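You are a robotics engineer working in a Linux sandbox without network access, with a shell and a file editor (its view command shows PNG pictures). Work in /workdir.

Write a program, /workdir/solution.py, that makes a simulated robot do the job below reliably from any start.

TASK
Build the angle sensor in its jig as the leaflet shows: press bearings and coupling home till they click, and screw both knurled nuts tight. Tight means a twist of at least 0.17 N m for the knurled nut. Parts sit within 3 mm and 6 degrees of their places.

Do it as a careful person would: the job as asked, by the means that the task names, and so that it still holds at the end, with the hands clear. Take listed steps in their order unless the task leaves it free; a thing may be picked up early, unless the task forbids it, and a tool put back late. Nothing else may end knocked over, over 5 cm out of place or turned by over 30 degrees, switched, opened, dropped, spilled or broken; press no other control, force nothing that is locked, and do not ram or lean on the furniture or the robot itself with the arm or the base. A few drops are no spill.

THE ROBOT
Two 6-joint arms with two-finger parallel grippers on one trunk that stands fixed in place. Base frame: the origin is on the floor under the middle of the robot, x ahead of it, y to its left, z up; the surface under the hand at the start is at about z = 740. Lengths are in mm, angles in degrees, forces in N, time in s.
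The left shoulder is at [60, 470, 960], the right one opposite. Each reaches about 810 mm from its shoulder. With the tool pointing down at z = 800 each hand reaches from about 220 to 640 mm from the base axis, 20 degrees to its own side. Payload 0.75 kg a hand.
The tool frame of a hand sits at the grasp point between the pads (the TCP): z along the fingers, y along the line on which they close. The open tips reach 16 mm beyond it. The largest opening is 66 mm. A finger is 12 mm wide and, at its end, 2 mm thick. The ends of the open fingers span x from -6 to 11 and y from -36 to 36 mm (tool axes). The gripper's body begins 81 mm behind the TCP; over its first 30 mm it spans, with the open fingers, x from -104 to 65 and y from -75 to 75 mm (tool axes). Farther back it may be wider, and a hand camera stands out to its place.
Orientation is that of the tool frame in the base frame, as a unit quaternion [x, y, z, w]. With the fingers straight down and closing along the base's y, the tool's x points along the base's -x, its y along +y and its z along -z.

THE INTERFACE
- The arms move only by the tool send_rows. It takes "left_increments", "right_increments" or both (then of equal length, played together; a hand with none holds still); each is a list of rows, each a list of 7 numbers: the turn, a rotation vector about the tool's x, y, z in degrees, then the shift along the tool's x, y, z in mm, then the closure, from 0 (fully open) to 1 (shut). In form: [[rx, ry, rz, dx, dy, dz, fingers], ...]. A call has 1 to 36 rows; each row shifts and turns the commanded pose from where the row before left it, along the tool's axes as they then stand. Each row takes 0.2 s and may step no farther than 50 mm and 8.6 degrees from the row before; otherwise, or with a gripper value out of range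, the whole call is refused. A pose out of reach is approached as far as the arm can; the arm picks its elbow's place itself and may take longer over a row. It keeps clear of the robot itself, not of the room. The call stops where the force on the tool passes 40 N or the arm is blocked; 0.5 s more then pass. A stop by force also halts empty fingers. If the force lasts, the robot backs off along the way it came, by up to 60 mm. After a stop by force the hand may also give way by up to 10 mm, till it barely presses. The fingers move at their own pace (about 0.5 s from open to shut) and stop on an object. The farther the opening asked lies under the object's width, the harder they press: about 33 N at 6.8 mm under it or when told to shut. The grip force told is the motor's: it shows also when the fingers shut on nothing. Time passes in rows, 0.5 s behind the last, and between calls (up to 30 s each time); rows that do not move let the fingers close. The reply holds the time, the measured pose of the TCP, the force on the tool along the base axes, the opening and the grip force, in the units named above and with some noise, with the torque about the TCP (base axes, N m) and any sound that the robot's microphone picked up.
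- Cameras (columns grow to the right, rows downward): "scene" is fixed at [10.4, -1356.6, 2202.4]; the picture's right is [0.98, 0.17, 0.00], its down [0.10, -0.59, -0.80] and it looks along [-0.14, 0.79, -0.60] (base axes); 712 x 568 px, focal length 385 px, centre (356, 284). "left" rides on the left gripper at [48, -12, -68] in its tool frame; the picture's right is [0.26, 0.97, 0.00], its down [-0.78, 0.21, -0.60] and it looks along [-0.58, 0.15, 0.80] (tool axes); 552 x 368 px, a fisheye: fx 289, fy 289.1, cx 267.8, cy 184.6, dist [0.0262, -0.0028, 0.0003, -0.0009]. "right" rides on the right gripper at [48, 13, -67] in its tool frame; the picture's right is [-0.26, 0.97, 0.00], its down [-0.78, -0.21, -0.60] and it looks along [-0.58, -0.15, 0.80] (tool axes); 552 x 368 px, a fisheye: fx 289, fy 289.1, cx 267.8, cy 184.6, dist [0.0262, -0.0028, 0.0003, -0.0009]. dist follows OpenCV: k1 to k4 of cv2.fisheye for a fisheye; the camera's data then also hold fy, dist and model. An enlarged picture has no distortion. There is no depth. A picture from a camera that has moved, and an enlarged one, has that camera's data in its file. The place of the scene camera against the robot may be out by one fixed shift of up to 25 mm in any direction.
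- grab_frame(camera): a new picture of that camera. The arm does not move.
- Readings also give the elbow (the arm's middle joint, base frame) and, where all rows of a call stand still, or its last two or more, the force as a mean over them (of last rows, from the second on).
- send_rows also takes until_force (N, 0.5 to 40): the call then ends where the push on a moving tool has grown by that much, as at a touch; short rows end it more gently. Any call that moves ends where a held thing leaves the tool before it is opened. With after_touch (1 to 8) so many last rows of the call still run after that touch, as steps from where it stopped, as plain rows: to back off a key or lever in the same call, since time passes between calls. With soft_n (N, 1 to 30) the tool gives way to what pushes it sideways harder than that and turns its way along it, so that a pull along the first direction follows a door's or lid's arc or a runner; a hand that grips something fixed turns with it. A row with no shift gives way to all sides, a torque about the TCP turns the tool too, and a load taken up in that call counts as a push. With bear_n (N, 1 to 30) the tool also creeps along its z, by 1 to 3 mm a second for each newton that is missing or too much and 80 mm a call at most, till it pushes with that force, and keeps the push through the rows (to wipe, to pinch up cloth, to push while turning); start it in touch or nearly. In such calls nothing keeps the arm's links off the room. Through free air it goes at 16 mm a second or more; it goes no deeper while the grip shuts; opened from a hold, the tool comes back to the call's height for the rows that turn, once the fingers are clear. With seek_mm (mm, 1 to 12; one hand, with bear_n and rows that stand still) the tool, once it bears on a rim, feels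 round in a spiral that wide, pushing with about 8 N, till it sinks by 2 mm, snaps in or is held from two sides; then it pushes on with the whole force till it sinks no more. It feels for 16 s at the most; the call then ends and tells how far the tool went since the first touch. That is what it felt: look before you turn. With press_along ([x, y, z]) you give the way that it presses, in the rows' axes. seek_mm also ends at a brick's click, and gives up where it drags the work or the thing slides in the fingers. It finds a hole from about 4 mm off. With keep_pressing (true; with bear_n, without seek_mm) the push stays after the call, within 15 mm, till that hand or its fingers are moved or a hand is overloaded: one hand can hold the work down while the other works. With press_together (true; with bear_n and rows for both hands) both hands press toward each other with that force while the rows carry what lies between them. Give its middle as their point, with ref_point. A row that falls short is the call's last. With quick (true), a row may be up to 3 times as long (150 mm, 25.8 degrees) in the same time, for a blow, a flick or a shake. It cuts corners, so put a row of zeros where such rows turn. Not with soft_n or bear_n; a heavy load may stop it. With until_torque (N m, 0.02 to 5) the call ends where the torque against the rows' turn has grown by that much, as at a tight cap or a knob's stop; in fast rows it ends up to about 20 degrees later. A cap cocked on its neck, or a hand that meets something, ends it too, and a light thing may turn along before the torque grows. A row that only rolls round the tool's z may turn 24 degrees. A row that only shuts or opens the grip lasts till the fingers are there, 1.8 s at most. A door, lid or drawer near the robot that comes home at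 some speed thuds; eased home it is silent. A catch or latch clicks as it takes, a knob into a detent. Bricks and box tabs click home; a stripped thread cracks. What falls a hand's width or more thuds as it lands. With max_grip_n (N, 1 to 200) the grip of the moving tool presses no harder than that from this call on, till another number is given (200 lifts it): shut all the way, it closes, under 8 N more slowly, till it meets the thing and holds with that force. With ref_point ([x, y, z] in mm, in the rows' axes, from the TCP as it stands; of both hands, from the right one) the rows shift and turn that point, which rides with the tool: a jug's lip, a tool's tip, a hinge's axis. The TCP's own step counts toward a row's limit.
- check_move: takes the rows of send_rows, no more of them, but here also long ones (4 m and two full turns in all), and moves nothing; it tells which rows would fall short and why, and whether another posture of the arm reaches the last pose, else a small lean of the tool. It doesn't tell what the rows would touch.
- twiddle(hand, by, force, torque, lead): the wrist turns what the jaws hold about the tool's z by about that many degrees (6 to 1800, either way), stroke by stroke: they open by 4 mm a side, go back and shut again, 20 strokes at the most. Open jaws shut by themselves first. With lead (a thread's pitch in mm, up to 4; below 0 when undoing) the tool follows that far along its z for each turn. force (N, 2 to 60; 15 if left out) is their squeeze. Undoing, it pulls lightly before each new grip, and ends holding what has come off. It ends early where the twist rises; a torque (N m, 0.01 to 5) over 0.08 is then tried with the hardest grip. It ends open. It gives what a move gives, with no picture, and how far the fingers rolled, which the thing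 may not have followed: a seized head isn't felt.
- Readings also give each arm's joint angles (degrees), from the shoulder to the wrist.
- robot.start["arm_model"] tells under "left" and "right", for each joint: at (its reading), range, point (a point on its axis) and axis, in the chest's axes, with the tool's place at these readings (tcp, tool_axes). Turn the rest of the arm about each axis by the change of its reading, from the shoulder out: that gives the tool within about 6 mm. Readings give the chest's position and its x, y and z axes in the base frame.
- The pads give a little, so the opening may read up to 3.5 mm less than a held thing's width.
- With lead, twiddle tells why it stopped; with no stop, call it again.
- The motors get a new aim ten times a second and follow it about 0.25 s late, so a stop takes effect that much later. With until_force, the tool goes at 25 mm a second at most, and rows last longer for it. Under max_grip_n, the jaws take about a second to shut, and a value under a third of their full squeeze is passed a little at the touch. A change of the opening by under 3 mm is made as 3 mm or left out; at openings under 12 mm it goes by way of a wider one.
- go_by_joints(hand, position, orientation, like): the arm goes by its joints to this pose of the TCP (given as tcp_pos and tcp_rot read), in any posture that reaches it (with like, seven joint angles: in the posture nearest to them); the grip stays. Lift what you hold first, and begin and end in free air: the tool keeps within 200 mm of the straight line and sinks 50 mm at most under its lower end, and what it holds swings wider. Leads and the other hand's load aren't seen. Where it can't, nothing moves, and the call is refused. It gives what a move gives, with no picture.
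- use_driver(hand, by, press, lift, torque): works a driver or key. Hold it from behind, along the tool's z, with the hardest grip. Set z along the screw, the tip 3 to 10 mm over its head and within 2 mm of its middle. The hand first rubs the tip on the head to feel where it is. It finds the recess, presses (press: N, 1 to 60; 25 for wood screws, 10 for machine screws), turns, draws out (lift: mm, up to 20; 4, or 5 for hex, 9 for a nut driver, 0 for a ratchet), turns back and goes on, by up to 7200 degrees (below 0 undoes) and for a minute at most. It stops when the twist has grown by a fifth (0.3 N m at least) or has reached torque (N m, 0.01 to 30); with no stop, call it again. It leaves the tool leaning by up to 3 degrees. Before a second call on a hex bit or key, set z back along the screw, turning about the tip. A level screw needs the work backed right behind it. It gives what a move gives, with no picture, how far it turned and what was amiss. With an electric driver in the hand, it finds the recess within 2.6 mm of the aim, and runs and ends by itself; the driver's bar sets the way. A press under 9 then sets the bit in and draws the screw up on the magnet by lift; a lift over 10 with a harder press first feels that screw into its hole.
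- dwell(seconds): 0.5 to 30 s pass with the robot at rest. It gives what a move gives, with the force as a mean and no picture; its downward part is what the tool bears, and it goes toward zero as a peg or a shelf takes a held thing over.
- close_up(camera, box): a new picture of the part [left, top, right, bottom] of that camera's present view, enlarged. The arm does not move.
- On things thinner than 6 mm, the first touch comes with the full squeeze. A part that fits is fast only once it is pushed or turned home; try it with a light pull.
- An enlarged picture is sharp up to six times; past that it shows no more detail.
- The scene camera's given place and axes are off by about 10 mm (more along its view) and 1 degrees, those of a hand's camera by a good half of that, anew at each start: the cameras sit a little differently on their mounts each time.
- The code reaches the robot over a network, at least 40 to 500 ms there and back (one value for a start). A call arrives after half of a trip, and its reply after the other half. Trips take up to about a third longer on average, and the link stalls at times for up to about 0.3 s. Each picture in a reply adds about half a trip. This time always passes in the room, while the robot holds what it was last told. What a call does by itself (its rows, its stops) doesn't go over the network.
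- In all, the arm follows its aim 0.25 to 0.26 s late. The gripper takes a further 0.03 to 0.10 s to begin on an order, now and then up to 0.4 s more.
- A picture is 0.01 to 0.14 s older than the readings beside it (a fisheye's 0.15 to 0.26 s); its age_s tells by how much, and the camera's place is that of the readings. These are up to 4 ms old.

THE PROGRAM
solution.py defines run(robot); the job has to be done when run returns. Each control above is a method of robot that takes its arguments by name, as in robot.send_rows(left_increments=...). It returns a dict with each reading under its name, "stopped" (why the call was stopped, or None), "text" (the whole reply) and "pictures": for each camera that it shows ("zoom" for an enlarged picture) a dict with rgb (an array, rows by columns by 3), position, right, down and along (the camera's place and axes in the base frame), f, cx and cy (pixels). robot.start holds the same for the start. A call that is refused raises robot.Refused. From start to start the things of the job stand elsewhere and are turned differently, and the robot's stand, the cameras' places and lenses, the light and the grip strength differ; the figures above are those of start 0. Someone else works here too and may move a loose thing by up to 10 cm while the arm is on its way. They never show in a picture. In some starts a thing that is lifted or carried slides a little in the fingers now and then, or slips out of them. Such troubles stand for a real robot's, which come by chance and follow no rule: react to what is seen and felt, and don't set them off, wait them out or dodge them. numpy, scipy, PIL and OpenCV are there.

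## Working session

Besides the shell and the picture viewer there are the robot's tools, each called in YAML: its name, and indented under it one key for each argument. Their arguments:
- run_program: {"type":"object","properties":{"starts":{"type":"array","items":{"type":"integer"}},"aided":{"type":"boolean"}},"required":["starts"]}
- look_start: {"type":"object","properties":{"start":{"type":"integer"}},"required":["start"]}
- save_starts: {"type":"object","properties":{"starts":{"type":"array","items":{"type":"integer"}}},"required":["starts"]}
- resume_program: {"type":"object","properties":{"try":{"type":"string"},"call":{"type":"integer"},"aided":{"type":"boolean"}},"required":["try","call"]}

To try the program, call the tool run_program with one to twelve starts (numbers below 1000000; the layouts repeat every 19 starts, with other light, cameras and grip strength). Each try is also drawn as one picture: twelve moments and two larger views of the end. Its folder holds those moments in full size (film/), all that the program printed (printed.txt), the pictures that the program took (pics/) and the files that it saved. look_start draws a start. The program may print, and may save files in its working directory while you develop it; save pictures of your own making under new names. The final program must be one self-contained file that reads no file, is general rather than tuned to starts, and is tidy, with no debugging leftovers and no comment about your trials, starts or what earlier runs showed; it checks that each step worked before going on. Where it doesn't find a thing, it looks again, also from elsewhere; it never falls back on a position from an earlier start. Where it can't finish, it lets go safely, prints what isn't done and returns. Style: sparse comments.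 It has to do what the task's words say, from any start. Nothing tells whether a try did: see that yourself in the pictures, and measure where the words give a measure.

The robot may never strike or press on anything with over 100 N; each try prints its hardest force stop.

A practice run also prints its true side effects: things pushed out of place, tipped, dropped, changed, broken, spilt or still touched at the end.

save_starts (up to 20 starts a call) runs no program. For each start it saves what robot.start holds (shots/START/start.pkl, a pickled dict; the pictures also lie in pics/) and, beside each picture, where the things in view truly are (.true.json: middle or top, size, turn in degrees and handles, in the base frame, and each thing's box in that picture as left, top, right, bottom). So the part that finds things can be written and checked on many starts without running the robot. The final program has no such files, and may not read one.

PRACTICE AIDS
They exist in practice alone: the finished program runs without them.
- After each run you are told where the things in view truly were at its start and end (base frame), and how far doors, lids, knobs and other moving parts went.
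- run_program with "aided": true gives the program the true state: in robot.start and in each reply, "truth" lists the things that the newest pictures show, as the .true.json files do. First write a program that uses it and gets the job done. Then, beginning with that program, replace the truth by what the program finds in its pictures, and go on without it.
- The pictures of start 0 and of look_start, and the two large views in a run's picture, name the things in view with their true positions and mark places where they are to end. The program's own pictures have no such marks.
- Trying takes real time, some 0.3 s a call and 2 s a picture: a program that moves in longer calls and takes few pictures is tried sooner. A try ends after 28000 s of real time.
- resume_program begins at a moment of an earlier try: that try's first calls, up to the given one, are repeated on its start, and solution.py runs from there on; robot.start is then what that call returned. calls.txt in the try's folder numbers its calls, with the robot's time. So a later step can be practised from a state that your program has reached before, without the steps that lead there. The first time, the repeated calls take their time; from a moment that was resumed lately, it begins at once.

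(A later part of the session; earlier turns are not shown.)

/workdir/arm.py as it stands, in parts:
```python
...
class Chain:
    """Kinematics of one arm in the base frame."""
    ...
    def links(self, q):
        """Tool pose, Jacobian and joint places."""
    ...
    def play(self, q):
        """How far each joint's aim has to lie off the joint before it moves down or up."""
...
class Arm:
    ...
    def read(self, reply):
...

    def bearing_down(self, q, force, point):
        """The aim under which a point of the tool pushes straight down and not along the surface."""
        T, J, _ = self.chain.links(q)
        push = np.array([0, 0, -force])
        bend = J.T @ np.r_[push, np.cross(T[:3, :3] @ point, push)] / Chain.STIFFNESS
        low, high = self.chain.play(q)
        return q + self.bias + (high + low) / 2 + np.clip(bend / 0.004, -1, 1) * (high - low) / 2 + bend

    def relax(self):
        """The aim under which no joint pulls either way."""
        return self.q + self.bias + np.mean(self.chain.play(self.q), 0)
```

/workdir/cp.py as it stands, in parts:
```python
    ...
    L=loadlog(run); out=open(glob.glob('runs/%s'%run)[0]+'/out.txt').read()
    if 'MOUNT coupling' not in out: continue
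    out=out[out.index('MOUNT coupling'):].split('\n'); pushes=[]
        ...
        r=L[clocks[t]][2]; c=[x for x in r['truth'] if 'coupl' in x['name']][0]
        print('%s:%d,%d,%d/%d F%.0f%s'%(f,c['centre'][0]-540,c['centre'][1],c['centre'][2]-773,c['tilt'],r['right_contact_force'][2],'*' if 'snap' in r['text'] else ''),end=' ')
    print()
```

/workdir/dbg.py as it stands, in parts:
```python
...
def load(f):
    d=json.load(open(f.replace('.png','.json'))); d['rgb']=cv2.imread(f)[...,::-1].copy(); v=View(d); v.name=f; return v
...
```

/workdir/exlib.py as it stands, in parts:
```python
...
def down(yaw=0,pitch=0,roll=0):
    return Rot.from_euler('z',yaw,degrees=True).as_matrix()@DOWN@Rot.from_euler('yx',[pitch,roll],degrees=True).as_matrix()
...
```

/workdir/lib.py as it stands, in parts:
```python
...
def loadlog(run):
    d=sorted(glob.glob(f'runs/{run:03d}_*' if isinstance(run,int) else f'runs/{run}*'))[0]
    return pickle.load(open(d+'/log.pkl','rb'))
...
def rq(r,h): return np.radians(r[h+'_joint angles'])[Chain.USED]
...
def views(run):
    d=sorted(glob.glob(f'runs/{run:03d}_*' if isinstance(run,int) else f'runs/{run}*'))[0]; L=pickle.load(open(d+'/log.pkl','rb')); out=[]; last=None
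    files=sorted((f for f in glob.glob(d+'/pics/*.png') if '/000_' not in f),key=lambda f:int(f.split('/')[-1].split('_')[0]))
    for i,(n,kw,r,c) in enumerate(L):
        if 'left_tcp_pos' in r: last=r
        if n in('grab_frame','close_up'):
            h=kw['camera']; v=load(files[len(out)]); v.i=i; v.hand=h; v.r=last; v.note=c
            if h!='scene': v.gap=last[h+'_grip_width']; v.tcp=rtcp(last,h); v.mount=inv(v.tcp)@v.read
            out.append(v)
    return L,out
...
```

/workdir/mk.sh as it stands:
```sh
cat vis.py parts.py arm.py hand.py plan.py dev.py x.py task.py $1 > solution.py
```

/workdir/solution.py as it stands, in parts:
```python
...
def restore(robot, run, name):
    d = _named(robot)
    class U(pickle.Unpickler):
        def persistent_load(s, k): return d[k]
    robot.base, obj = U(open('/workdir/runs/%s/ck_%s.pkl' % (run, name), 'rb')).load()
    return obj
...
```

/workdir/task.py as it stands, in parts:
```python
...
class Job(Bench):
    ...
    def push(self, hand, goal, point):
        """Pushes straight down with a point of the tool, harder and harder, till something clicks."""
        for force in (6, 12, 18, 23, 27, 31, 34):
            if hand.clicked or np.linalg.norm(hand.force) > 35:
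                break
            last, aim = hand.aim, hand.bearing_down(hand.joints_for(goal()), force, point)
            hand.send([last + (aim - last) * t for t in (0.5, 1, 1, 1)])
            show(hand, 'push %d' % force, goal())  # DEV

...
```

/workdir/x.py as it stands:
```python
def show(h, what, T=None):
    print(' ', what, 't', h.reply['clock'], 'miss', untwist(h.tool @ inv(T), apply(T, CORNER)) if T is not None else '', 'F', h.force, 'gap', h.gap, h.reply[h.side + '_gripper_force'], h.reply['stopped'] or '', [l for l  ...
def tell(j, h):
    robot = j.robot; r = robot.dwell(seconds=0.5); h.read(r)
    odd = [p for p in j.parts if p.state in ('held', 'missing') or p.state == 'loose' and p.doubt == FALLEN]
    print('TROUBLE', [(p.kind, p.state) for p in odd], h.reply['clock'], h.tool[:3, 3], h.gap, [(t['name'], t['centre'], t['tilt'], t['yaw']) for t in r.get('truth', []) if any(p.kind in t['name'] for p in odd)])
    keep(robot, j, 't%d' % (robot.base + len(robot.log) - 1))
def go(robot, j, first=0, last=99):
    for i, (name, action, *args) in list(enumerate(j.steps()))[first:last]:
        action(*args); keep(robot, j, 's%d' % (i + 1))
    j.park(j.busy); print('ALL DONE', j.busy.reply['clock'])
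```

```bash
cd /workdir; python3 - <<'E'
from lib import *
for run in ('038_start14','038_start16','038_start13','038_start9'):
    L=loadlog(run)
    out=open('runs/%s/out.txt'%run).read(); i0=int(out[out.index('MOUNT coupling'):].split('\n')[0].split()[-1])
    print(run,i0,len(L)); last=None
    for i in range(i0+20,min(len(L),i0+110)):
        n,kw,r,_=L[i]
        if n=='grab_frame': continue
        c=[x for x in r.get('truth',[]) if 'coupl' in x['name']]; ro=[x for x in r.get('truth',[]) if 'rotor' in x['name']]; pl=[x for x in r.get('truth',[]) if 'plate' in x['name']]
        s=(c and (c[0]['centre'],c[0]['tilt']), ro and (ro[0]['centre'],ro[0]['tilt']), pl and pl[0]['centre'],round(r.get('right_grip_width')), 'snap' in r['text'])
        if s!=last and c and c[0]['centre'][2]<850 and c[0]['centre'][2]>800: print(i,*s,r.get('right_contact_force'))
        last=s
E
grep -H 'CHECKPOINT s15' runs/038_start*/out.txt
```

```text
038_start14 662 763
682 ([541.0, 1.0, 843.0], 0) ([540.0, 0.0, 797.0], 1) [540.0, 0.0, 784.0] 22 False [0.2, 1.1, 10.9]
683 ([541.0, 1.0, 843.0], 2) ([540.0, 0.0, 797.0], 1) [540.0, 0.0, 784.0] 22 False [-3.4, -4.0, 8.4]
684 ([540.0, 0.0, 841.0], 3) ([539.0, 0.0, 797.0], 0) [540.0, 0.0, 784.0] 22 False [1.2, -0.7, 6.8]
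685 ([540.0, 0.0, 840.0], 3) ([539.0, 0.0, 797.0], 0) [540.0, 0.0, 784.0] 22 False [3.6, 3.1, 12.9]
686 ([539.0, 0.0, 839.0], 1) ([539.0, 0.0, 797.0], 0) [539.0, 0.0, 784.0] 22 False [6.2, 6.0, 17.3]
687 ([539.0, 0.0, 839.0], 0) ([539.0, 0.0, 797.0], 0) [539.0, 0.0, 784.0] 22 False [4.8, 3.4, 20.1]
688 ([538.0, -1.0, 836.0], 7) ([539.0, 0.0, 797.0], 0) [539.0, -1.0, 784.0] 22 False [8.1, 6.0, 22.0]
689 ([538.0, -1.0, 835.0], 7) ([539.0, 0.0, 797.0], 0) [539.0, -1.0, 784.0] 22 True [5.8, 4.5, 26.0]
690 ([539.0, -1.0, 835.0], 7) ([539.0, 0.0, 797.0], 0) [540.0, 0.0, 784.0] 29 False [-1.8, -2.6, -0.1]
695 ([539.0, -1.0, 835.0], 7) ([539.0, 0.0, 797.0], 0) [540.0, 0.0, 784.0] 38 False [4.7, 6.2, -1.2]
703 ([539.0, 0.0, 836.0], 6) ([540.0, 0.0, 797.0], 1) [540.0, 0.0, 784.0] 22 False [0.1, 0.0, 0.1]
704 ([538.0, -1.0, 836.0], 5) ([539.0, 0.0, 798.0], 1) [539.0, -1.0, 784.0] 22 False [8.2, 8.1, -10.3]
705 ([538.0, -1.0, 837.0], 5) ([539.0, 0.0, 798.0], 1) [539.0, -1.0, 784.0] 22 False [8.3, 8.2, -10.6]
707 ([535.0, -4.0, 843.0], 0) ([537.0, -2.0, 804.0], 4) [538.0, -2.0, 790.0] 22 False [1.9, 2.3, -10.0]
708 ([535.0, -3.0, 843.0], 0) ([537.0, -2.0, 804.0], 4) [538.0, -2.0, 789.0] 22 False [2.1, 3.5, -6.9]
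710 ([535.0, -3.0, 843.0], 0) ([537.0, -2.0, 803.0], 4) [538.0, -2.0, 789.0] 22 False [2.0, 4.1, -7.5]
712 ([535.0, -3.0, 842.0], 0) ([537.0, -2.0, 803.0], 4) [538.0, -1.0, 789.0] 22 False [3.2, 4.4, -8.0]
038_start16 668 798
689 ([541.0, 1.0, 844.0], 0) ([540.0, 0.0, 797.0], 0) [540.0, 0.0, 784.0] 23 False [1.6, 0.2, 2.2]
690 ([541.0, 1.0, 844.0], 1) ([540.0, 0.0, 797.0], 1) [540.0, 0.0, 784.0] 23 False [2.4, 1.4, 5.0]
691 ([541.0, 1.0, 843.0], 0) ([540.0, 1.0, 797.0], 1) [540.0, 0.0, 784.0] 23 False [-1.8, -1.4, 8.6]
692 ([540.0, 1.0, 842.0], 1) ([540.0, 0.0, 797.0], 0) [540.0, 0.0, 784.0] 23 False [1.0, 0.3, 5.3]
693 ([540.0, 0.0, 841.0], 1) ([540.0, 0.0, 797.0], 0) [540.0, 0.0, 784.0] 23 False [0.8, 1.8, 7.5]
694 ([539.0, 0.0, 840.0], 0) ([540.0, 0.0, 797.0], 0) [540.0, 0.0, 784.0] 23 False [-1.9, -0.2, 11.8]
695 ([539.0, 0.0, 840.0], 1) ([540.0, 0.0, 797.0], 0) [540.0, 0.0, 784.0] 23 False [1.5, 4.1, 16.1]
696 ([539.0, -1.0, 839.0], 3) ([539.0, 0.0, 797.0], 0) [540.0, 0.0, 784.0] 23 False [1.2, 3.1, 19.4]
697 ([539.0, -1.0, 836.0], 8) ([539.0, 0.0, 797.0], 0) [540.0, 0.0, 784.0] 22 True [5.7, 7.3, 21.3]
698 ([539.0, 0.0, 836.0], 7) ([540.0, 1.0, 797.0], 0) [540.0, 0.0, 784.0] 30 False [0.6, 0.4, -2.4]
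703 ([539.0, 0.0, 836.0], 7) ([540.0, 1.0, 797.0], 0) [540.0, 0.0, 784.0] 39 False [5.5, 4.1, -1.9]
711 ([540.0, 0.0, 836.0], 7) ([540.0, 1.0, 797.0], 0) [540.0, 0.0, 784.0] 22 False [-2.8, -1.7, -0.9]
712 ([539.0, -1.0, 837.0], 6) ([540.0, 0.0, 798.0], 1) [540.0, -1.0, 784.0] 22 False [3.7, 4.4, -7.7]
713 ([538.0, -1.0, 837.0], 6) ([539.0, 0.0, 798.0], 1) [540.0, -1.0, 784.0] 22 False [3.7, 4.6, -11.6]
715 ([535.0, -1.0, 841.0], 1) ([537.0, -1.0, 801.0], 3) [538.0, -1.0, 787.0] 22 False [5.6, 6.7, -7.0]
716 ([535.0, -1.0, 841.0], 1) ([537.0, 0.0, 801.0], 3) [538.0, -1.0, 787.0] 22 False [6.2, 7.6, -7.4]
720 ([535.0, -1.0, 841.0], 1) ([537.0, 0.0, 801.0], 4) [538.0, -1.0, 787.0] 22 False [0.7, 1.2, -13.0]
721 ([535.0, -1.0, 841.0], 1) ([537.0, -1.0, 802.0], 4) [538.0, -1.0, 787.0] 22 False [2.2, 1.5, -12.9]
723 ([535.0, 0.0, 840.0], 1) ([537.0, 0.0, 801.0], 3) [538.0, -1.0, 786.0] 22 False [11.0, 8.5, -11.5]
724 ([535.0, 0.0, 841.0], 1) ([537.0, 0.0, 801.0], 3) [538.0, -1.0, 787.0] 22 False [0.4, 0.8, -16.2]
726 ([536.0, -1.0, 841.0], 1) ([537.0, -1.0, 801.0], 3) [538.0, -1.0, 787.0] 22 False [1.8, 2.2, -15.6]
727 ([536.0, 0.0, 842.0], 1) ([537.0, 0.0, 802.0], 3) [538.0, -1.0, 787.0] 22 False [6.7, 5.4, -15.5]
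728 ([537.0, -1.0, 842.0], 1) ([538.0, -1.0, 802.0], 2) [539.0, -1.0, 787.0] 22 False [2.7, 1.9, -16.0]
729 ([537.0, 1.0, 840.0], 0) ([538.0, 1.0, 800.0], 2) [538.0, 0.0, 786.0] 22 False [3.2, 1.6, -12.8]
730 ([537.0, 0.0, 840.0], 0) ([538.0, 1.0, 799.0], 2) [539.0, 0.0, 785.0] 22 False [4.5, 4.5, -8.0]
731 ([538.0, 0.0, 839.0], 1) ([539.0, 0.0, 799.0], 2) [539.0, -1.0, 784.0] 22 False [4.4, 4.2, -2.4]
732 ([538.0, 0.0, 839.0], 1) ([539.0, 0.0, 798.0], 1) [539.0, -1.0, 784.0] 22 False [5.8, 6.4, 0.4]
733 ([539.0, 0.0, 838.0], 1) ([539.0, 0.0, 798.0], 1) [539.0, -1.0, 784.0] 22 False [11.0, 8.8, 5.1]
734 ([539.0, 0.0, 838.0], 1) ([539.0, 0.0, 797.0], 1) [539.0, -1.0, 784.0] 22 False [9.8, 9.0, 9.3]
735 ([538.0, 0.0, 837.0], 2) ([539.0, 0.0, 797.0], 1) [539.0, -1.0, 784.0] 22 False [11.2, 11.2, 15.7]
736 ([538.0, -1.0, 836.0], 5) ([539.0, 0.0, 797.0], 1) [539.0, -1.0, 784.0] 22 False [11.7, 11.4, 17.0]
737 ([537.0, 0.0, 840.0], 4) ([538.0, 1.0, 801.0], 2) [539.0, 0.0, 786.0] 22 False [-1.1, -1.1, -17.1]
738 ([537.0, 0.0, 841.0], 4) ([538.0, 1.0, 801.0], 2) [539.0, 0.0, 787.0] 22 False [0.6, 0.1, -16.7]
739 ([534.0, -1.0, 843.0], 2) ([536.0, -1.0, 802.0], 4) [537.0, -1.0, 788.0] 22 False [5.0, 4.8, -7.4]
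740 ([534.0, -1.0, 842.0], 2) ([536.0, -1.0, 802.0], 4) [537.0, -1.0, 788.0] 22 False [1.4, 1.9, -6.3]
744 ([535.0, -1.0, 841.0], 11) ([538.0, 0.0, 799.0], 2) [539.0, -1.0, 785.0] 22 False [4.2, 3.0, -8.1]
745 ([536.0, -1.0, 840.0], 11) ([538.0, 0.0, 799.0], 2) [539.0, -1.0, 785.0] 22 False [4.2, 2.0, -7.6]
038_start13 650 682
670 ([542.0, 2.0, 843.0], 1) ([541.0, 1.0, 797.0], 1) [540.0, 0.0, 784.0] 23 False [0.4, -0.8, 9.7]
671 ([542.0, 2.0, 843.0], 3) ([541.0, 1.0, 797.0], 1) [540.0, 0.0, 784.0] 23 False [-3.9, -3.2, 8.3]
672 ([541.0, 2.0, 843.0], 3) ([541.0, 1.0, 797.0], 0) [540.0, 0.0, 784.0] 23 False [1.6, 1.3, 6.5]
673 ([541.0, 0.0, 841.0], 4) ([541.0, 0.0, 797.0], 1) [540.0, 0.0, 784.0] 23 False [-0.9, 1.6, 5.5]
675 ([540.0, 0.0, 839.0], 3) ([541.0, 0.0, 797.0], 1) [540.0, 0.0, 784.0] 23 False [5.4, 6.7, 16.7]
676 ([540.0, -1.0, 835.0], 4) ([540.0, 0.0, 797.0], 1) [540.0, 0.0, 784.0] 23 True [5.7, 6.3, 17.5]
677 ([540.0, 0.0, 835.0], 4) ([540.0, 0.0, 797.0], 0) [540.0, 0.0, 784.0] 30 False [0.1, 0.1, -1.3]
681 ([540.0, 0.0, 835.0], 4) ([540.0, 0.0, 797.0], 0) [] 30 False [3.2, 1.8, -1.6]
038_start9 730 926
754 ([540.0, -1.0, 844.0], 0) ([540.0, -1.0, 797.0], 0) [540.0, 0.0, 784.0] 22 False [0.4, 1.4, 2.8]
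755 ([540.0, -1.0, 842.0], 0) ([540.0, -1.0, 797.0], 0) [540.0, 0.0, 784.0] 22 False [2.1, 1.5, 6.1]
756 ([538.0, -2.0, 841.0], 6) ([540.0, -1.0, 797.0], 0) [540.0, 0.0, 784.0] 22 False [1.2, 0.8, 6.1]
757 ([538.0, -2.0, 840.0], 8) ([540.0, -1.0, 797.0], 0) [540.0, 0.0, 784.0] 22 False [1.7, 1.5, 12.0]
758 ([537.0, -2.0, 839.0], 14) ([540.0, -1.0, 797.0], 0) [540.0, 0.0, 784.0] 22 False [2.9, 4.1, 21.2]
759 ([537.0, -2.0, 839.0], 14) ([540.0, -1.0, 797.0], 0) [539.0, 0.0, 784.0] 22 False [2.6, 3.3, 24.0]
760 ([537.0, -2.0, 839.0], 14) ([540.0, -1.0, 797.0], 0) [539.0, -1.0, 784.0] 22 False [5.3, 4.0, 27.4]
763 ([537.0, -2.0, 843.0], 14) ([540.0, -1.0, 797.0], 1) [540.0, 0.0, 784.0] 22 False [-1.0, -1.2, -3.4]
764 ([538.0, -2.0, 845.0], 15) ([540.0, -1.0, 797.0], 0) [540.0, 0.0, 784.0] 22 False [-0.2, -1.2, -1.5]
792 ([538.0, -1.0, 849.0], 1) ([540.0, -1.0, 797.0], 0) [540.0, 0.0, 784.0] 22 False [-1.0, -0.4, 1.8]
793 ([539.0, -1.0, 849.0], 1) ([540.0, -1.0, 797.0], 0) [540.0, 0.0, 784.0] 22 False [0.3, 0.5, 1.0]
797 ([540.0, 0.0, 844.0], 0) ([540.0, -1.0, 797.0], 0) [540.0, 0.0, 784.0] 22 False [1.3, 1.6, 2.8]
798 ([540.0, 0.0, 843.0], 0) ([540.0, -1.0, 797.0], 0) [540.0, 0.0, 784.0] 22 False [1.7, 1.8, 4.7]
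799 ([540.0, 0.0, 843.0], 1) ([540.0, -1.0, 797.0], 0) [540.0, 0.0, 784.0] 22 False [-0.1, 0.5, 8.7]
800 ([541.0, 0.0, 843.0], 1) ([540.0, -1.0, 797.0], 0) [540.0, 0.0, 784.0] 22 False [1.9, 2.4, 10.3]
805 ([540.0, -1.0, 844.0], 0) ([540.0, -1.0, 797.0], 0) [540.0, 0.0, 784.0] 22 False [2.1, 0.8, 3.3]
806 ([540.0, 0.0, 843.0], 1) ([540.0, -1.0, 797.0], 0) [540.0, 0.0, 784.0] 22 False [0.5, 1.5, 4.7]
808 ([540.0, -1.0, 841.0], 0) ([540.0, -1.0, 797.0], 0) [540.0, 0.0, 784.0] 22 False [4.1, 2.8, 6.5]
809 ([539.0, -1.0, 841.0], 1) ([540.0, -1.0, 797.0], 0) [539.0, 0.0, 784.0] 22 False [6.5, 5.9, 11.3]
810 ([539.0, -1.0, 840.0], 1) ([540.0, -1.0, 797.0], 0) [539.0, -1.0, 784.0] 22 False [4.6, 4.8, 15.8]
811 ([539.0, -2.0, 839.0], 2) ([540.0, -1.0, 797.0], 0) [539.0, -1.0, 784.0] 22 False [5.2, 4.9, 19.0]
812 ([539.0, -2.0, 836.0], 8) ([540.0, -1.0, 797.0], 0) [539.0, -1.0, 784.0] 22 True [9.8, 8.9, 19.2]
813 ([539.0, -1.0, 835.0], 6) ([540.0, -1.0, 797.0], 0) [540.0, 0.0, 784.0] 29 False [0.7, 1.1, -1.8]
818 ([539.0, -1.0, 835.0], 6) ([540.0, -1.0, 797.0], 0) [540.0, 0.0, 784.0] 38 False [5.4, 5.4, -1.3]
825 ([539.0, -1.0, 835.0], 6) ([540.0, -1.0, 797.0], 0) [540.0, 0.0, 784.0] 22 False [0.0, 0.4, 0.7]
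826 ([538.0, -2.0, 836.0], 7) ([540.0, -1.0, 798.0], 1) [539.0, -1.0, 784.0] 22 False [7.6, 8.7, -10.5]
827 ([538.0, -2.0, 836.0], 7) ([539.0, -1.0, 798.0], 1) [539.0, -1.0, 784.0] 22 False [5.8, 6.4, -10.3]
829 ([534.0, -2.0, 842.0], 9) ([537.0, -1.0, 801.0], 3) [538.0, -1.0, 787.0] 22 False [2.0, 2.9, -9.1]
830 ([535.0, -2.0, 841.0], 9) ([538.0, -1.0, 801.0], 3) [538.0, -1.0, 786.0] 22 False [2.3, 2.1, -8.5]
832 ([535.0, -2.0, 841.0], 9) ([538.0, -1.0, 800.0], 3) [538.0, -1.0, 786.0] 22 False [3.3, 2.8, -8.0]
834 ([538.0, -1.0, 840.0], 2) ([539.0, -1.0, 799.0], 1) [539.0, -1.0, 785.0] 22 False [-2.9, -3.6, -10.6]
runs/038_start11/out.txt:CHECKPOINT s15 call 725
runs/038_start12/out.txt:CHECKPOINT s15 call 748
runs/038_start13/out.txt:CHECKPOINT s15 call 650
runs/038_start14/out.txt:CHECKPOINT s15 call 662
runs/038_start15/out.txt:CHECKPOINT s15 call 759
runs/038_start16/out.txt:CHECKPOINT s15 call 668
runs/038_start17/out.txt:CHECKPOINT s15 call 680
runs/038_start6/out.txt:CHECKPOINT s15 call 656
runs/038_start8/out.txt:CHECKPOINT s15 call 694
runs/038_start9/out.txt:CHECKPOINT s15 call 730
```

```bash
cd /workdir; cat > ec.py <<'E'
def truth(h, name):
    c=[x for x in h.reply.get('truth',[]) if name in x['name']]
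    return c and ((np.array(c[0]['centre'])-(540,0,773)).tolist(), c[0]['tilt'])
@logged
def run(robot):
    import glob
    r0 = robot.dwell(seconds=0.5); t = robot.start['clock']
    name = [n for n, c in ((8, 694), (17, 680), (12, 748), (6, 656), (14, 662)) if abs(pickle.load(open('/workdir/runs/038_start%d/log.pkl' % n, 'rb'))[c][2]['right_tcp_pos'][0] - robot.start['right_tcp_pos'][0]) < 0.6 and abs(pickle.load(open('/workdir/runs/038_start%d/log.pkl' % n, 'rb'))[c][2]['clock'] - t) < 30][0]
    j = restore(robot, '038_start%d' % name, 's15'); robot.base -= 1
    for p in j.parts:
        if p.kind == 'coupling': p.low = 3
    j.recover = None
    try: go(robot, j, 15)
    finally:
        j.right.read(robot.dwell(seconds=0.5)); print('END', truth(j.right, 'coupl'))
E
sed -i "s/            show(hand, 'push %d' % force, goal())  # DEV/            show(hand, 'push %d' % force, goal()); print('    ', truth(hand, 'coupl'), truth(hand, 'rotor'))  # DEV/" task.py
cat >> x.py <<'E'
def truth(h, name):
    c=[x for x in h.reply.get('truth',[]) if name in x['name']]
    return c and ((np.array(c[0]['centre'])-(540,0,773)).tolist(), c[0]['tilt'])
E
sed -i '1,3d' ec.py; sh mk.sh ec.py; python3 -c "import ast;ast.parse(open('solution.py').read())"; python3 - <<'E'
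import pickle
for n,c in ((8, 694), (17, 680), (12, 748), (6, 656), (14, 662)):
    L=pickle.load(open('/workdir/runs/038_start%d/log.pkl' % n, 'rb')); print(n,L[c][0],L[c][2]['clock'],L[c][2]['right_tcp_pos'])
E
```

```text
8 send_rows 1233.6 [539.7, -69.4, 851.3]
17 send_rows 1421.8 [540.5, -77.1, 852.5]
12 send_rows 1257.3 [540.9, -72.6, 854.0]
6 send_rows 1289.5 [535.7, -65.1, 859.3]
14 send_rows 1239.1 [539.2, -72.3, 856.6]
```

resume_program:
  try: "038_start8"
  call: 694
  aided: true

```text
start 8: the program ran to its end; ended at 1292 s after 40 calls; force stops 0; side effects: none; picture: runs/039_start8/film.png
truly, at the start (base frame, mm): red coil middle [409.0, 304.0, 759.0], turned -103.0 degrees; blue coil middle [424.0, 370.0, 759.0], turned -103.0 degrees; red coil middle [454.0, 224.0, 759.0], turned -103.0 degrees; yellow coil middle [394.0, 237.0, 759.0], turned -103.0 degrees; sensor rotor middle [596.0, -246.0, 784.0], turned -92.0 degrees; brass collar middle [524.0, -293.0, 751.0], turned -92.0 degrees; bearing bridge middle [663.0, -318.0, 752.0], turned -92.0 degrees; white pillar middle [592.0, -345.0, 767.0], turned -92.0 degrees; white pillar middle [590.0, -400.0, 767.0], turned -92.0 degrees; knurled nut middle [522.0, -345.0, 753.0], turned -92.0 degrees; ball bearing middle [523.0, 237.0, 750.0], turned -103.0 degrees; knurled nut middle [520.0, -401.0, 753.0], turned -92.0 degrees; shaft coupling middle [526.0, -235.0, 759.0], turned -92.0 degrees; rotor parts holder middle [588.0, -315.0, 748.0], turned -92.0 degrees; stator plate middle [540.0, 0.0, 784.0], turned -90.0 degrees; coil holder middle [466.0, 291.0, 743.0], turned -103.0 degrees
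truly, at the end (base frame, mm): red coil middle [558.0, -31.0, 773.0], turned -4.0 degrees; yellow coil middle [504.0, 0.0, 773.0], turned -29.0 degrees; blue coil middle [521.0, -31.0, 773.0], turned -29.0 degrees; red coil middle [522.0, 31.0, 773.0], turned -27.0 degrees; yellow coil middle [575.0, -1.0, 773.0], turned -11.0 degrees; sensor rotor middle [539.0, -1.0, 797.0], turned -26.0 degrees; brass collar middle [539.0, -1.0, 796.0], turned -5.0 degrees; bearing bridge middle [539.0, 0.0, 808.0], turned -90.0 degrees; white pillar middle [539.0, -65.0, 781.0], turned -1.0 degrees; white pillar middle [539.0, 63.0, 781.0], turned 129.0 degrees; knurled nut middle [540.0, -64.0, 817.0], turned -160.0 degrees; ball bearing middle [539.0, 0.0, 815.0], turned -176.0 degrees; knurled nut middle [540.0, 64.0, 817.0], turned -119.0 degrees; shaft coupling middle [539.0, -1.0, 835.0], turned -120.0 degrees; coil holder middle [466.0, 291.0, 743.0], turned -103.0 degrees; rotor parts holder middle [588.0, -315.0, 748.0], turned -92.0 degrees
calls 40 real 119 cpu 4
```

resume_program:
  try: "038_start17"
  call: 680
  aided: true

```text
start 17: the program ran to its end; ended at 1475 s after 30 calls; force stops 0; side effects: none; picture: runs/040_start17/film.png
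truly, at the start (base frame, mm): red coil middle [492.0, 291.0, 759.0], turned -63.0 degrees; yellow coil middle [517.0, 379.0, 759.0], turned -63.0 degrees; blue coil middle [461.0, 351.0, 759.0], turned -63.0 degrees; red coil middle [578.0, 258.0, 759.0], turned -63.0 degrees; yellow coil middle [523.0, 230.0, 759.0], turned -63.0 degrees; blue coil middle [547.0, 319.0, 759.0], turned -63.0 degrees; sensor rotor middle [566.0, -259.0, 784.0], turned -91.0 degrees; brass collar middle [494.0, -307.0, 751.0], turned -91.0 degrees; bearing bridge middle [634.0, -330.0, 752.0], turned -91.0 degrees; white pillar middle [563.0, -359.0, 767.0], turned -91.0 degrees; white pillar middle [562.0, -414.0, 767.0], turned -91.0 degrees; ball bearing middle [586.0, 383.0, 750.0], turned -63.0 degrees; knurled nut middle [493.0, -359.0, 753.0], turned -91.0 degrees; ball bearing middle [622.0, 312.0, 750.0], turned -63.0 degrees; knurled nut middle [492.0, -415.0, 753.0], turned -91.0 degrees; shaft coupling middle [496.0, -249.0, 759.0], turned -91.0 degrees
truly, at the end (base frame, mm): red coil middle [557.0, -32.0, 773.0], turned -16.0 degrees; blue coil middle [521.0, -32.0, 773.0], turned -18.0 degrees; red coil middle [521.0, 31.0, 773.0], turned -116.0 degrees; yellow coil middle [503.0, -1.0, 773.0], turned -100.0 degrees; blue coil middle [557.0, 31.0, 773.0], turned -69.0 degrees; sensor rotor middle [540.0, 0.0, 797.0], turned -95.0 degrees; bearing bridge middle [540.0, 0.0, 808.0], turned -90.0 degrees; white pillar middle [539.0, -64.0, 781.0], turned -136.0 degrees; white pillar middle [539.0, 64.0, 781.0], turned -115.0 degrees; knurled nut middle [540.0, -64.0, 817.0], turned -117.0 degrees; ball bearing middle [540.0, 0.0, 815.0], turned -30.0 degrees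; knurled nut middle [540.0, 64.0, 817.0], turned -116.0 degrees; shaft coupling middle [539.0, -1.0, 835.0], turned -33.0 degrees; stator plate middle [540.0, 0.0, 784.0], turned -90.0 degrees; coil holder middle [544.0, 317.0, 743.0], turned -63.0 degrees; rotor parts holder middle [559.0, -329.0, 748.0], turned -91.0 degrees
EXC nother exception occurred:

Traceback (most recent call last):
  File "solution.py", line 847, in run
    try: main(R)
         ~~~~^^^
  File "solution.py", line 1438, in run
    try: go(robot, j, 15)
         ~~^^^^^^^^^^^^^^
  File "solution.py", line 878, in go
    action(*args); keep(robot, j, 's%d' % (i + 1))
    ~~~~~~^^^^^^^
  File "solution.py", line 1307, in mount
    part = self.persist(hand, self.attempt, kind, at, mouths, colour)
  File "solution.py", line 1276, in persist
    self.recover(hand, trouble)
    ~~~~~~~~~~~~^^^^^^^^^^^^^^^
TypeError: 'NoneType' object is not callable

calls 30 real 133 cpu 4
```

```bash
cd /workdir; for r in 039 040; do grep -v 'share' runs/${r}_*/out.txt | cut -c1-170 | head -60; done
```

```text
== MOUNT coupling None 1233.6 694
plan coupling 12.41 [ 538.27 -234.95  744.51] [ 0.19  0.61 -0.77]
  down t 1248.8 miss [ 0.13 -1.18 -0.66 -0.2  -0.2  -0.25] F [ 5.1  1.4 -2.6] gap 38.4 0.0  []
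  shut t 1250.2 miss [ 0.24 -1.16 -0.35 -0.21 -0.25 -0.1 ] F [ 0.23 -0.37 -0.04] gap 22.5 31.4  []
  seat merit 8.78
  hover [ 0.57 -0.25 77.78] 1269.4
  lower to 68.0 extra 0.0 [ 0.43  0.93 71.29] F [ 0.  -0.1  3.8]
  lower to 68.0 extra 2.0 [ 1.03  0.92 70.07] F [0.8 1.4 4.5]
  lower to 68.0 extra 4.0 [ 1.24  1.07 69.17] F [0.4 0.3 7.8]
  push 6 t 1275.1 miss [-0.01 -0.1   0.5   0.01 -0.11  0.18] F [1.08 0.69 7.49] gap 22.5 31.3  []
     ([0.0, 0.0, 68.0], 1) ([0.0, 0.0, 24.0], 0)
  push 12 t 1276.5 miss [ 0.17 -0.3   0.5  -0.14 -0.27  0.11] F [ 2.64  2.24 11.73] gap 22.5 31.2  []
     ([0.0, 0.0, 67.0], 1) ([0.0, 0.0, 24.0], 0)
  push 18 t 1277.9 miss [-0.01 -0.6   0.5   0.05 -0.09  0.08] F [ 7.19  6.48 15.23] gap 22.5 31.1  []
     ([-1.0, 0.0, 67.0], 1) ([0.0, 0.0, 24.0], 0)
  push 23 t 1279.3 miss [ 0.08 -1.11  0.51 -0.05 -0.13  0.04] F [ 9.73  8.98 18.58] gap 22.5 31.4  []
     ([-1.0, 0.0, 66.0], 1) ([0.0, 0.0, 24.0], 0)
  push 27 t 1280.7 miss [ 0.11 -1.22  0.5   0.05 -0.09  0.07] F [ 8.98  7.66 21.19] gap 22.5 31.0  []
     ([-1.0, 0.0, 66.0], 1) ([0.0, 0.0, 24.0], 0)
  push 31 t 1282.0 miss [-0.79 -1.51  0.51 -0.24  0.07 -0.  ] F [10.78  9.66 21.83] gap 22.5 31.4  ['heard: snap']
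     ([-1.0, -1.0, 62.0], 0) ([-1.0, -1.0, 24.0], 0)
INSPECT coupling 0.58 [ 0.05 -0.25  0.12  0.26  0.03 -0.  ] [([539.0, -1.0, 835.0], 0)]
CHECKPOINT s16 call 731
ALL DONE 1290.6
END ([-1.0, -1.0, 62.0], 0)
== MOUNT coupling None 1421.8 680
plan coupling 12.55 [ 506.11 -252.74  746.63] [ 0.57 -0.29 -0.77]
  down t 1438.1 miss [-0.63  0.08  0.51  0.14  0.17  0.23] F [1.9 0.9 1.3] gap 38.8 0.0  []
  shut t 1439.8 miss [-0.81 -0.2   0.2   0.26  0.15 -0.08] F [ 0.05 -0.29 -0.16] gap 23.0 32.6  []
  seat merit 8.83
  hover [ 0.12  0.21 77.91] 1454.3
  lower to 68.0 extra 0.0 [-0.12  1.59 71.02] F [-3.1 -3.7  1.9]
  lower to 68.0 extra 2.0 [ 0.93  0.31 69.06] F [0.7 1.  5.8]
  push 6 t 1460.3 miss [-0.55 -0.6   0.5   0.1   0.05 -0.09] F [2.01 1.43 5.94] gap 23.0 32.8  []
     ([0.0, 0.0, 68.0], 1) ([0.0, 0.0, 24.0], 0)
  push 12 t 1462.0 miss [-0.37 -0.57  0.5   0.23  0.12 -0.18] F [ 3.37  2.61 11.73] gap 23.0 33.3  []
     ([0.0, 0.0, 67.0], 1) ([0.0, 0.0, 24.0], 0)
  push 18 t 1463.8 miss [-0.47 -0.71  0.5   0.1   0.2  -0.21] F [ 5.52  4.05 15.56] gap 23.0 33.1  []
     ([-1.0, 0.0, 67.0], 1) ([0.0, 0.0, 24.0], 0)
  push 23 t 1465.5 miss [-0.48 -0.94  0.5   0.27  0.14 -0.28] F [ 5.82  5.16 18.12] gap 23.0 33.1  []
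     ([-1.0, 0.0, 66.0], 1) ([0.0, 0.0, 24.0], 0)
  push 27 t 1467.2 miss [-1.35 -1.52  0.51  0.03  0.56 -0.3 ] F [ 9.58  8.22 19.78] gap 22.8 32.5  ['heard: snap']
     ([-1.0, -1.0, 62.0], 6) ([0.0, 0.0, 24.0], 0)
INSPECT coupling 0.61 [ 0.39 -0.36  0.17 -1.4  -4.98  0.01] [([539.0, -1.0, 835.0], 5)]
END ([-1.0, -1.0, 62.0], 5)
Traceback (most recent call last):
  File "solution.py", line 1274, in persist
    return action(hand, *args)
  File "solution.py", line 1300, in attempt
    raise Trouble('the %s does not sit right' % kind)
<run_path>.Trouble: the coupling does not sit right

During handling of the above exception, another exception occurred:

Traceback (most recent call last):
  File "solution.py", line 847, in run
    try: main(R)
         ~~~~^^^
  File "solution.py", line 1438, in run
    try: go(robot, j, 15)
         ~~^^^^^^^^^^^^^^
  File "solution.py", line 878, in go
    action(*args); keep(robot, j, 's%d' % (i + 1))
    ~~~~~~^^^^^^^
  File "solution.py", line 1307, in mount
    part = self.persist(hand, self.attempt, kind, at, mouths, colour)
  File "solution.py", line 1276, in persist
    self.recover(hand, trouble)
    ~~~~~~~~~~~~^^^^^^^^^^^^^^^
TypeError: 'NoneType' object is not callable
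```

```bash
cd /workdir; python3 - <<'E'
from lib import *
L=loadlog('040_start17'); st=loadlog('038_start17')[0][2]
ch=Chain(st,'right')
r=[x[2] for x in L if 'snap' in x[2].get('text','')][0]; q=rq(r,'right')
T,J,P=ch.links(q); print(np.degrees(q),P)
dq=np.linalg.solve(J,[0,0,-1,0,0,0]); print('dq per mm',np.degrees(dq)*100)
pt=np.array([8.5,0,16]);push=np.array([0,0,-22.])
bend=J.T@np.r_[push,np.cross(T[:3,:3]@pt,push)]/Chain.STIFFNESS; print('bend',np.degrees(bend)); lo,hi=ch.play(q); print('half',np.degrees(hi-lo)/2)
Jp=J[:3]+np.cross(J[3:].T,T[:3,:3]@pt).T
for i in range(6): print(i,Jp[:,i]*bend[i], Jp[:,i]*(hi-lo)[i]/2)
E
```

```text
[ 45.5  49.7  61.5 -12.1  33.5  21.5] [[  60.   -470.    911.9 ]
 [  60.   -470.    960.  ]
 [ 247.38 -279.31 1108.58]
 [ 378.08 -146.36 1036.3 ]
 [ 443.41  -79.86 1000.1 ]
 [ 494.73  -44.84  915.82]]
dq per mm [  0.     8.81   3.26  -3.82 -11.8    4.58]
bend [ 0.    2.8   1.68  0.68  0.93 -0.01]
half [0.16 1.3  0.38 0.13 0.18 0.12]
0 [-0.  0.  0.] [-1.27  1.34  0.  ]
1 [ -4.74  -4.83 -32.53] [ -2.2   -2.23 -15.06]
2 [ -5.88  -5.99 -11.65] [-1.34 -1.36 -2.65]
3 [-1.12  0.96 -0.26] [-0.21  0.18 -0.05]
4 [-1.62 -2.5  -1.86] [-0.31 -0.47 -0.35]
5 [ 0. -0. -0.] [-0.01  0.02  0.  ]
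```

```bash
cd /workdir; python3 - <<'E'
import re
s=open('arm.py').read()
old=s[s.index("    def bearing_down"):s.index("    def relax")]
new='''    def bearing_down(self, q, force, point):
        """The aim under which a point of the tool pushes straight down.

        Only the shoulder leads. The other joints just bear their load, so that they don't jerk when it gives."""
        T, J, _ = self.chain.links(q)
        way = (T[:3, 3] - self.chain.points[1]) * [1, 1, 0]
        push = force * (np.array([0, 0, -1]) + CFG['fwd'] * way / np.linalg.norm(way))
        bend = J.T @ np.r_[push, np.cross(T[:3, :3] @ point, push)] / Chain.STIFFNESS
        low, high = self.chain.play(q)
        lean = np.clip(bend / 0.004, -1, 1) * [0, 1, CFG['elbow'], CFG['wrist'], CFG['wrist'], CFG['wrist']]
        return q + self.bias + (high + low) / 2 + lean * (high - low) / 2 + bend

'''
open('arm.py','w').write(s.replace(old,new))
E
cat > ec.py <<'E'
CFG = dict(fwd=0, elbow=-1, wrist=-1, low=3)
@logged
def run(robot):
    t = robot.start['clock']
    name = [n for n, c in ((8, 1233.6), (17, 1421.8)) if abs(c - t) < 30][0]
    j = restore(robot, '038_start%d' % name, 's15')
    for p in j.parts:
        if p.kind == 'coupling': p.low = CFG['low']
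    j.recover = None; j.park = lambda h: None
    try: go(robot, j, 15)
    except TypeError: pass
    finally:
        j.right.read(robot.dwell(seconds=0.5)); print('END', truth(j.right, 'coupl'))
E
sh mk.sh ec.py; cat > oc.sh <<'E'
for r in $*; do echo "-- $r"; grep 'push\|^     (\|END\|Trouble' runs/${r}_*/out.txt | sed 's/ t [0-9.]* miss//; s/gap.*\[/[/' | awk '/push/{printf "%s", $0; next}{print}' | cut -c1-170; done
E
```

```text
(no output)
```

resume_program:
  try: "038_start17"
  call: 680
  aided: true

```text
start 17: the program ran to its end; ended at 1485 s after 36 calls; force stops 0; side effects: none; picture: runs/041_start17/film.png
truly, at the start (base frame, mm): red coil middle [492.0, 291.0, 759.0], turned -63.0 degrees; yellow coil middle [517.0, 379.0, 759.0], turned -63.0 degrees; blue coil middle [461.0, 351.0, 759.0], turned -63.0 degrees; red coil middle [578.0, 258.0, 759.0], turned -63.0 degrees; yellow coil middle [523.0, 230.0, 759.0], turned -63.0 degrees; blue coil middle [547.0, 319.0, 759.0], turned -63.0 degrees; sensor rotor middle [566.0, -259.0, 784.0], turned -91.0 degrees; brass collar middle [494.0, -307.0, 751.0], turned -91.0 degrees; bearing bridge middle [634.0, -330.0, 752.0], turned -91.0 degrees; white pillar middle [563.0, -359.0, 767.0], turned -91.0 degrees; white pillar middle [562.0, -414.0, 767.0], turned -91.0 degrees; ball bearing middle [586.0, 383.0, 750.0], turned -63.0 degrees; knurled nut middle [493.0, -359.0, 753.0], turned -91.0 degrees; ball bearing middle [622.0, 312.0, 750.0], turned -63.0 degrees; knurled nut middle [492.0, -415.0, 753.0], turned -91.0 degrees; shaft coupling middle [496.0, -249.0, 759.0], turned -91.0 degrees
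truly, at the end (base frame, mm): blue coil middle [522.0, -31.0, 773.0], turned -18.0 degrees; red coil middle [522.0, 31.0, 773.0], turned -116.0 degrees; yellow coil middle [504.0, 0.0, 773.0], turned -100.0 degrees; blue coil middle [558.0, 31.0, 773.0], turned -69.0 degrees; sensor rotor middle [540.0, 0.0, 797.0], turned -95.0 degrees; bearing bridge middle [540.0, 0.0, 808.0], turned -90.0 degrees; white pillar middle [540.0, -64.0, 781.0], turned -136.0 degrees; white pillar middle [540.0, 64.0, 781.0], turned -115.0 degrees; knurled nut middle [540.0, -64.0, 817.0], turned -117.0 degrees; ball bearing middle [540.0, 0.0, 815.0], turned -31.0 degrees; knurled nut middle [540.0, 64.0, 817.0], turned -116.0 degrees; shaft coupling middle [540.0, 0.0, 835.0], turned -10.0 degrees; stator plate middle [540.0, 0.0, 784.0], turned -90.0 degrees; coil holder middle [544.0, 317.0, 743.0], turned -63.0 degrees; rotor parts holder middle [559.0, -329.0, 748.0], turned -91.0 degrees; leaflet middle [881.0, 122.0, 873.0], turned -84.0 degrees
EXC Traceback (most recent call last):
  File "solution.py", line 851, in run
    try: main(R)
         ~~~~^^^
  File "solution.py", line 1442, in run
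    try: go(robot, j, 15)
         ~~^^^^^^^^^^^^^^
  File "solution.py", line 882, in go
    action(*args); keep(robot, j, 's%d' % (i + 1))
                   ~~~~^^^^^^^^^^^^^^^^^^^^^^^^^^^
  File "solution.py", line 865, in keep
    with open('ck_%s.pkl' % name, 'wb') as f: P(f).dump((n, obj))
                                              ~~~~~~~~~^^^^^^^^^^
AttributeError: Can't get local object 'run.<locals>.<lambda>'

calls 36 real 155 cpu 2
```

```bash
cd /workdir; sh oc.sh 041
```

```text
-- 041
  push 6 [ 0.93  0.64  0.5   0.17 -0.09 -0.08] F [-5.59 -4.11  6.37] []     ([0.0, 0.0, 68.0], 0) ([0.0, 0.0, 24.0], 0)
  push 12 [ 0.94  0.22  0.5   0.08 -0.14 -0.1 ] F [-3.33 -2.75 12.17] []     ([0.0, 0.0, 67.0], 0) ([0.0, 0.0, 24.0], 0)
  push 18 [ 1.23  0.41  0.49 -0.   -0.51  0.21] F [ 0.69  0.06 16.22] []     ([1.0, 0.0, 66.0], 0) ([0.0, 0.0, 24.0], 0)
  push 23 [ 0.78 -0.13  0.5  -0.28 -0.32  0.  ] F [ 1.84  2.59 18.66] ['heard: snap']     ([0.0, 0.0, 62.0], 1) ([0.0, 0.0, 24.0], 0)
END ([0.0, 0.0, 62.0], 1)
```

```bash
cd /workdir; sed -i 's/; j.park = lambda h: None//' ec.py; sh mk.sh ec.py
```

```text
(no output)
```

resume_program:
  try: "038_start8"
  call: 694
  aided: true

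```text
start 8: the program ran to its end; ended at 1285 s after 35 calls; force stops 0; side effects: none; picture: runs/042_start8/film.png
truly, at the start (base frame, mm): red coil middle [409.0, 304.0, 759.0], turned -103.0 degrees; blue coil middle [424.0, 370.0, 759.0], turned -103.0 degrees; red coil middle [454.0, 224.0, 759.0], turned -103.0 degrees; yellow coil middle [394.0, 237.0, 759.0], turned -103.0 degrees; sensor rotor middle [596.0, -246.0, 784.0], turned -92.0 degrees; brass collar middle [524.0, -293.0, 751.0], turned -92.0 degrees; bearing bridge middle [663.0, -318.0, 752.0], turned -92.0 degrees; white pillar middle [592.0, -345.0, 767.0], turned -92.0 degrees; white pillar middle [590.0, -400.0, 767.0], turned -92.0 degrees; knurled nut middle [522.0, -345.0, 753.0], turned -92.0 degrees; ball bearing middle [523.0, 237.0, 750.0], turned -103.0 degrees; knurled nut middle [520.0, -401.0, 753.0], turned -92.0 degrees; shaft coupling middle [526.0, -235.0, 759.0], turned -92.0 degrees; rotor parts holder middle [588.0, -315.0, 748.0], turned -92.0 degrees; stator plate middle [540.0, 0.0, 784.0], turned -90.0 degrees; coil holder middle [466.0, 291.0, 743.0], turned -103.0 degrees
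truly, at the end (base frame, mm): red coil middle [558.0, -31.0, 773.0], turned -7.0 degrees; yellow coil middle [504.0, 0.0, 773.0], turned -29.0 degrees; blue coil middle [521.0, -31.0, 773.0], turned -28.0 degrees; red coil middle [521.0, 31.0, 773.0], turned -25.0 degrees; blue coil middle [557.0, 31.0, 773.0], turned -91.0 degrees; sensor rotor middle [539.0, 0.0, 797.0], turned -28.0 degrees; bearing bridge middle [539.0, 0.0, 808.0], turned -90.0 degrees; white pillar middle [540.0, -64.0, 781.0], turned -1.0 degrees; white pillar middle [539.0, 64.0, 781.0], turned 130.0 degrees; knurled nut middle [540.0, -64.0, 817.0], turned -161.0 degrees; ball bearing middle [539.0, 0.0, 815.0], turned -176.0 degrees; knurled nut middle [540.0, 64.0, 817.0], turned -119.0 degrees; shaft coupling middle [540.0, 0.0, 835.0], turned -121.0 degrees; coil holder middle [466.0, 291.0, 743.0], turned -103.0 degrees; rotor parts holder middle [588.0, -315.0, 748.0], turned -92.0 degrees; stator plate middle [540.0, 0.0, 784.0], turned -90.0 degrees
calls 35 real 118 cpu 2
```

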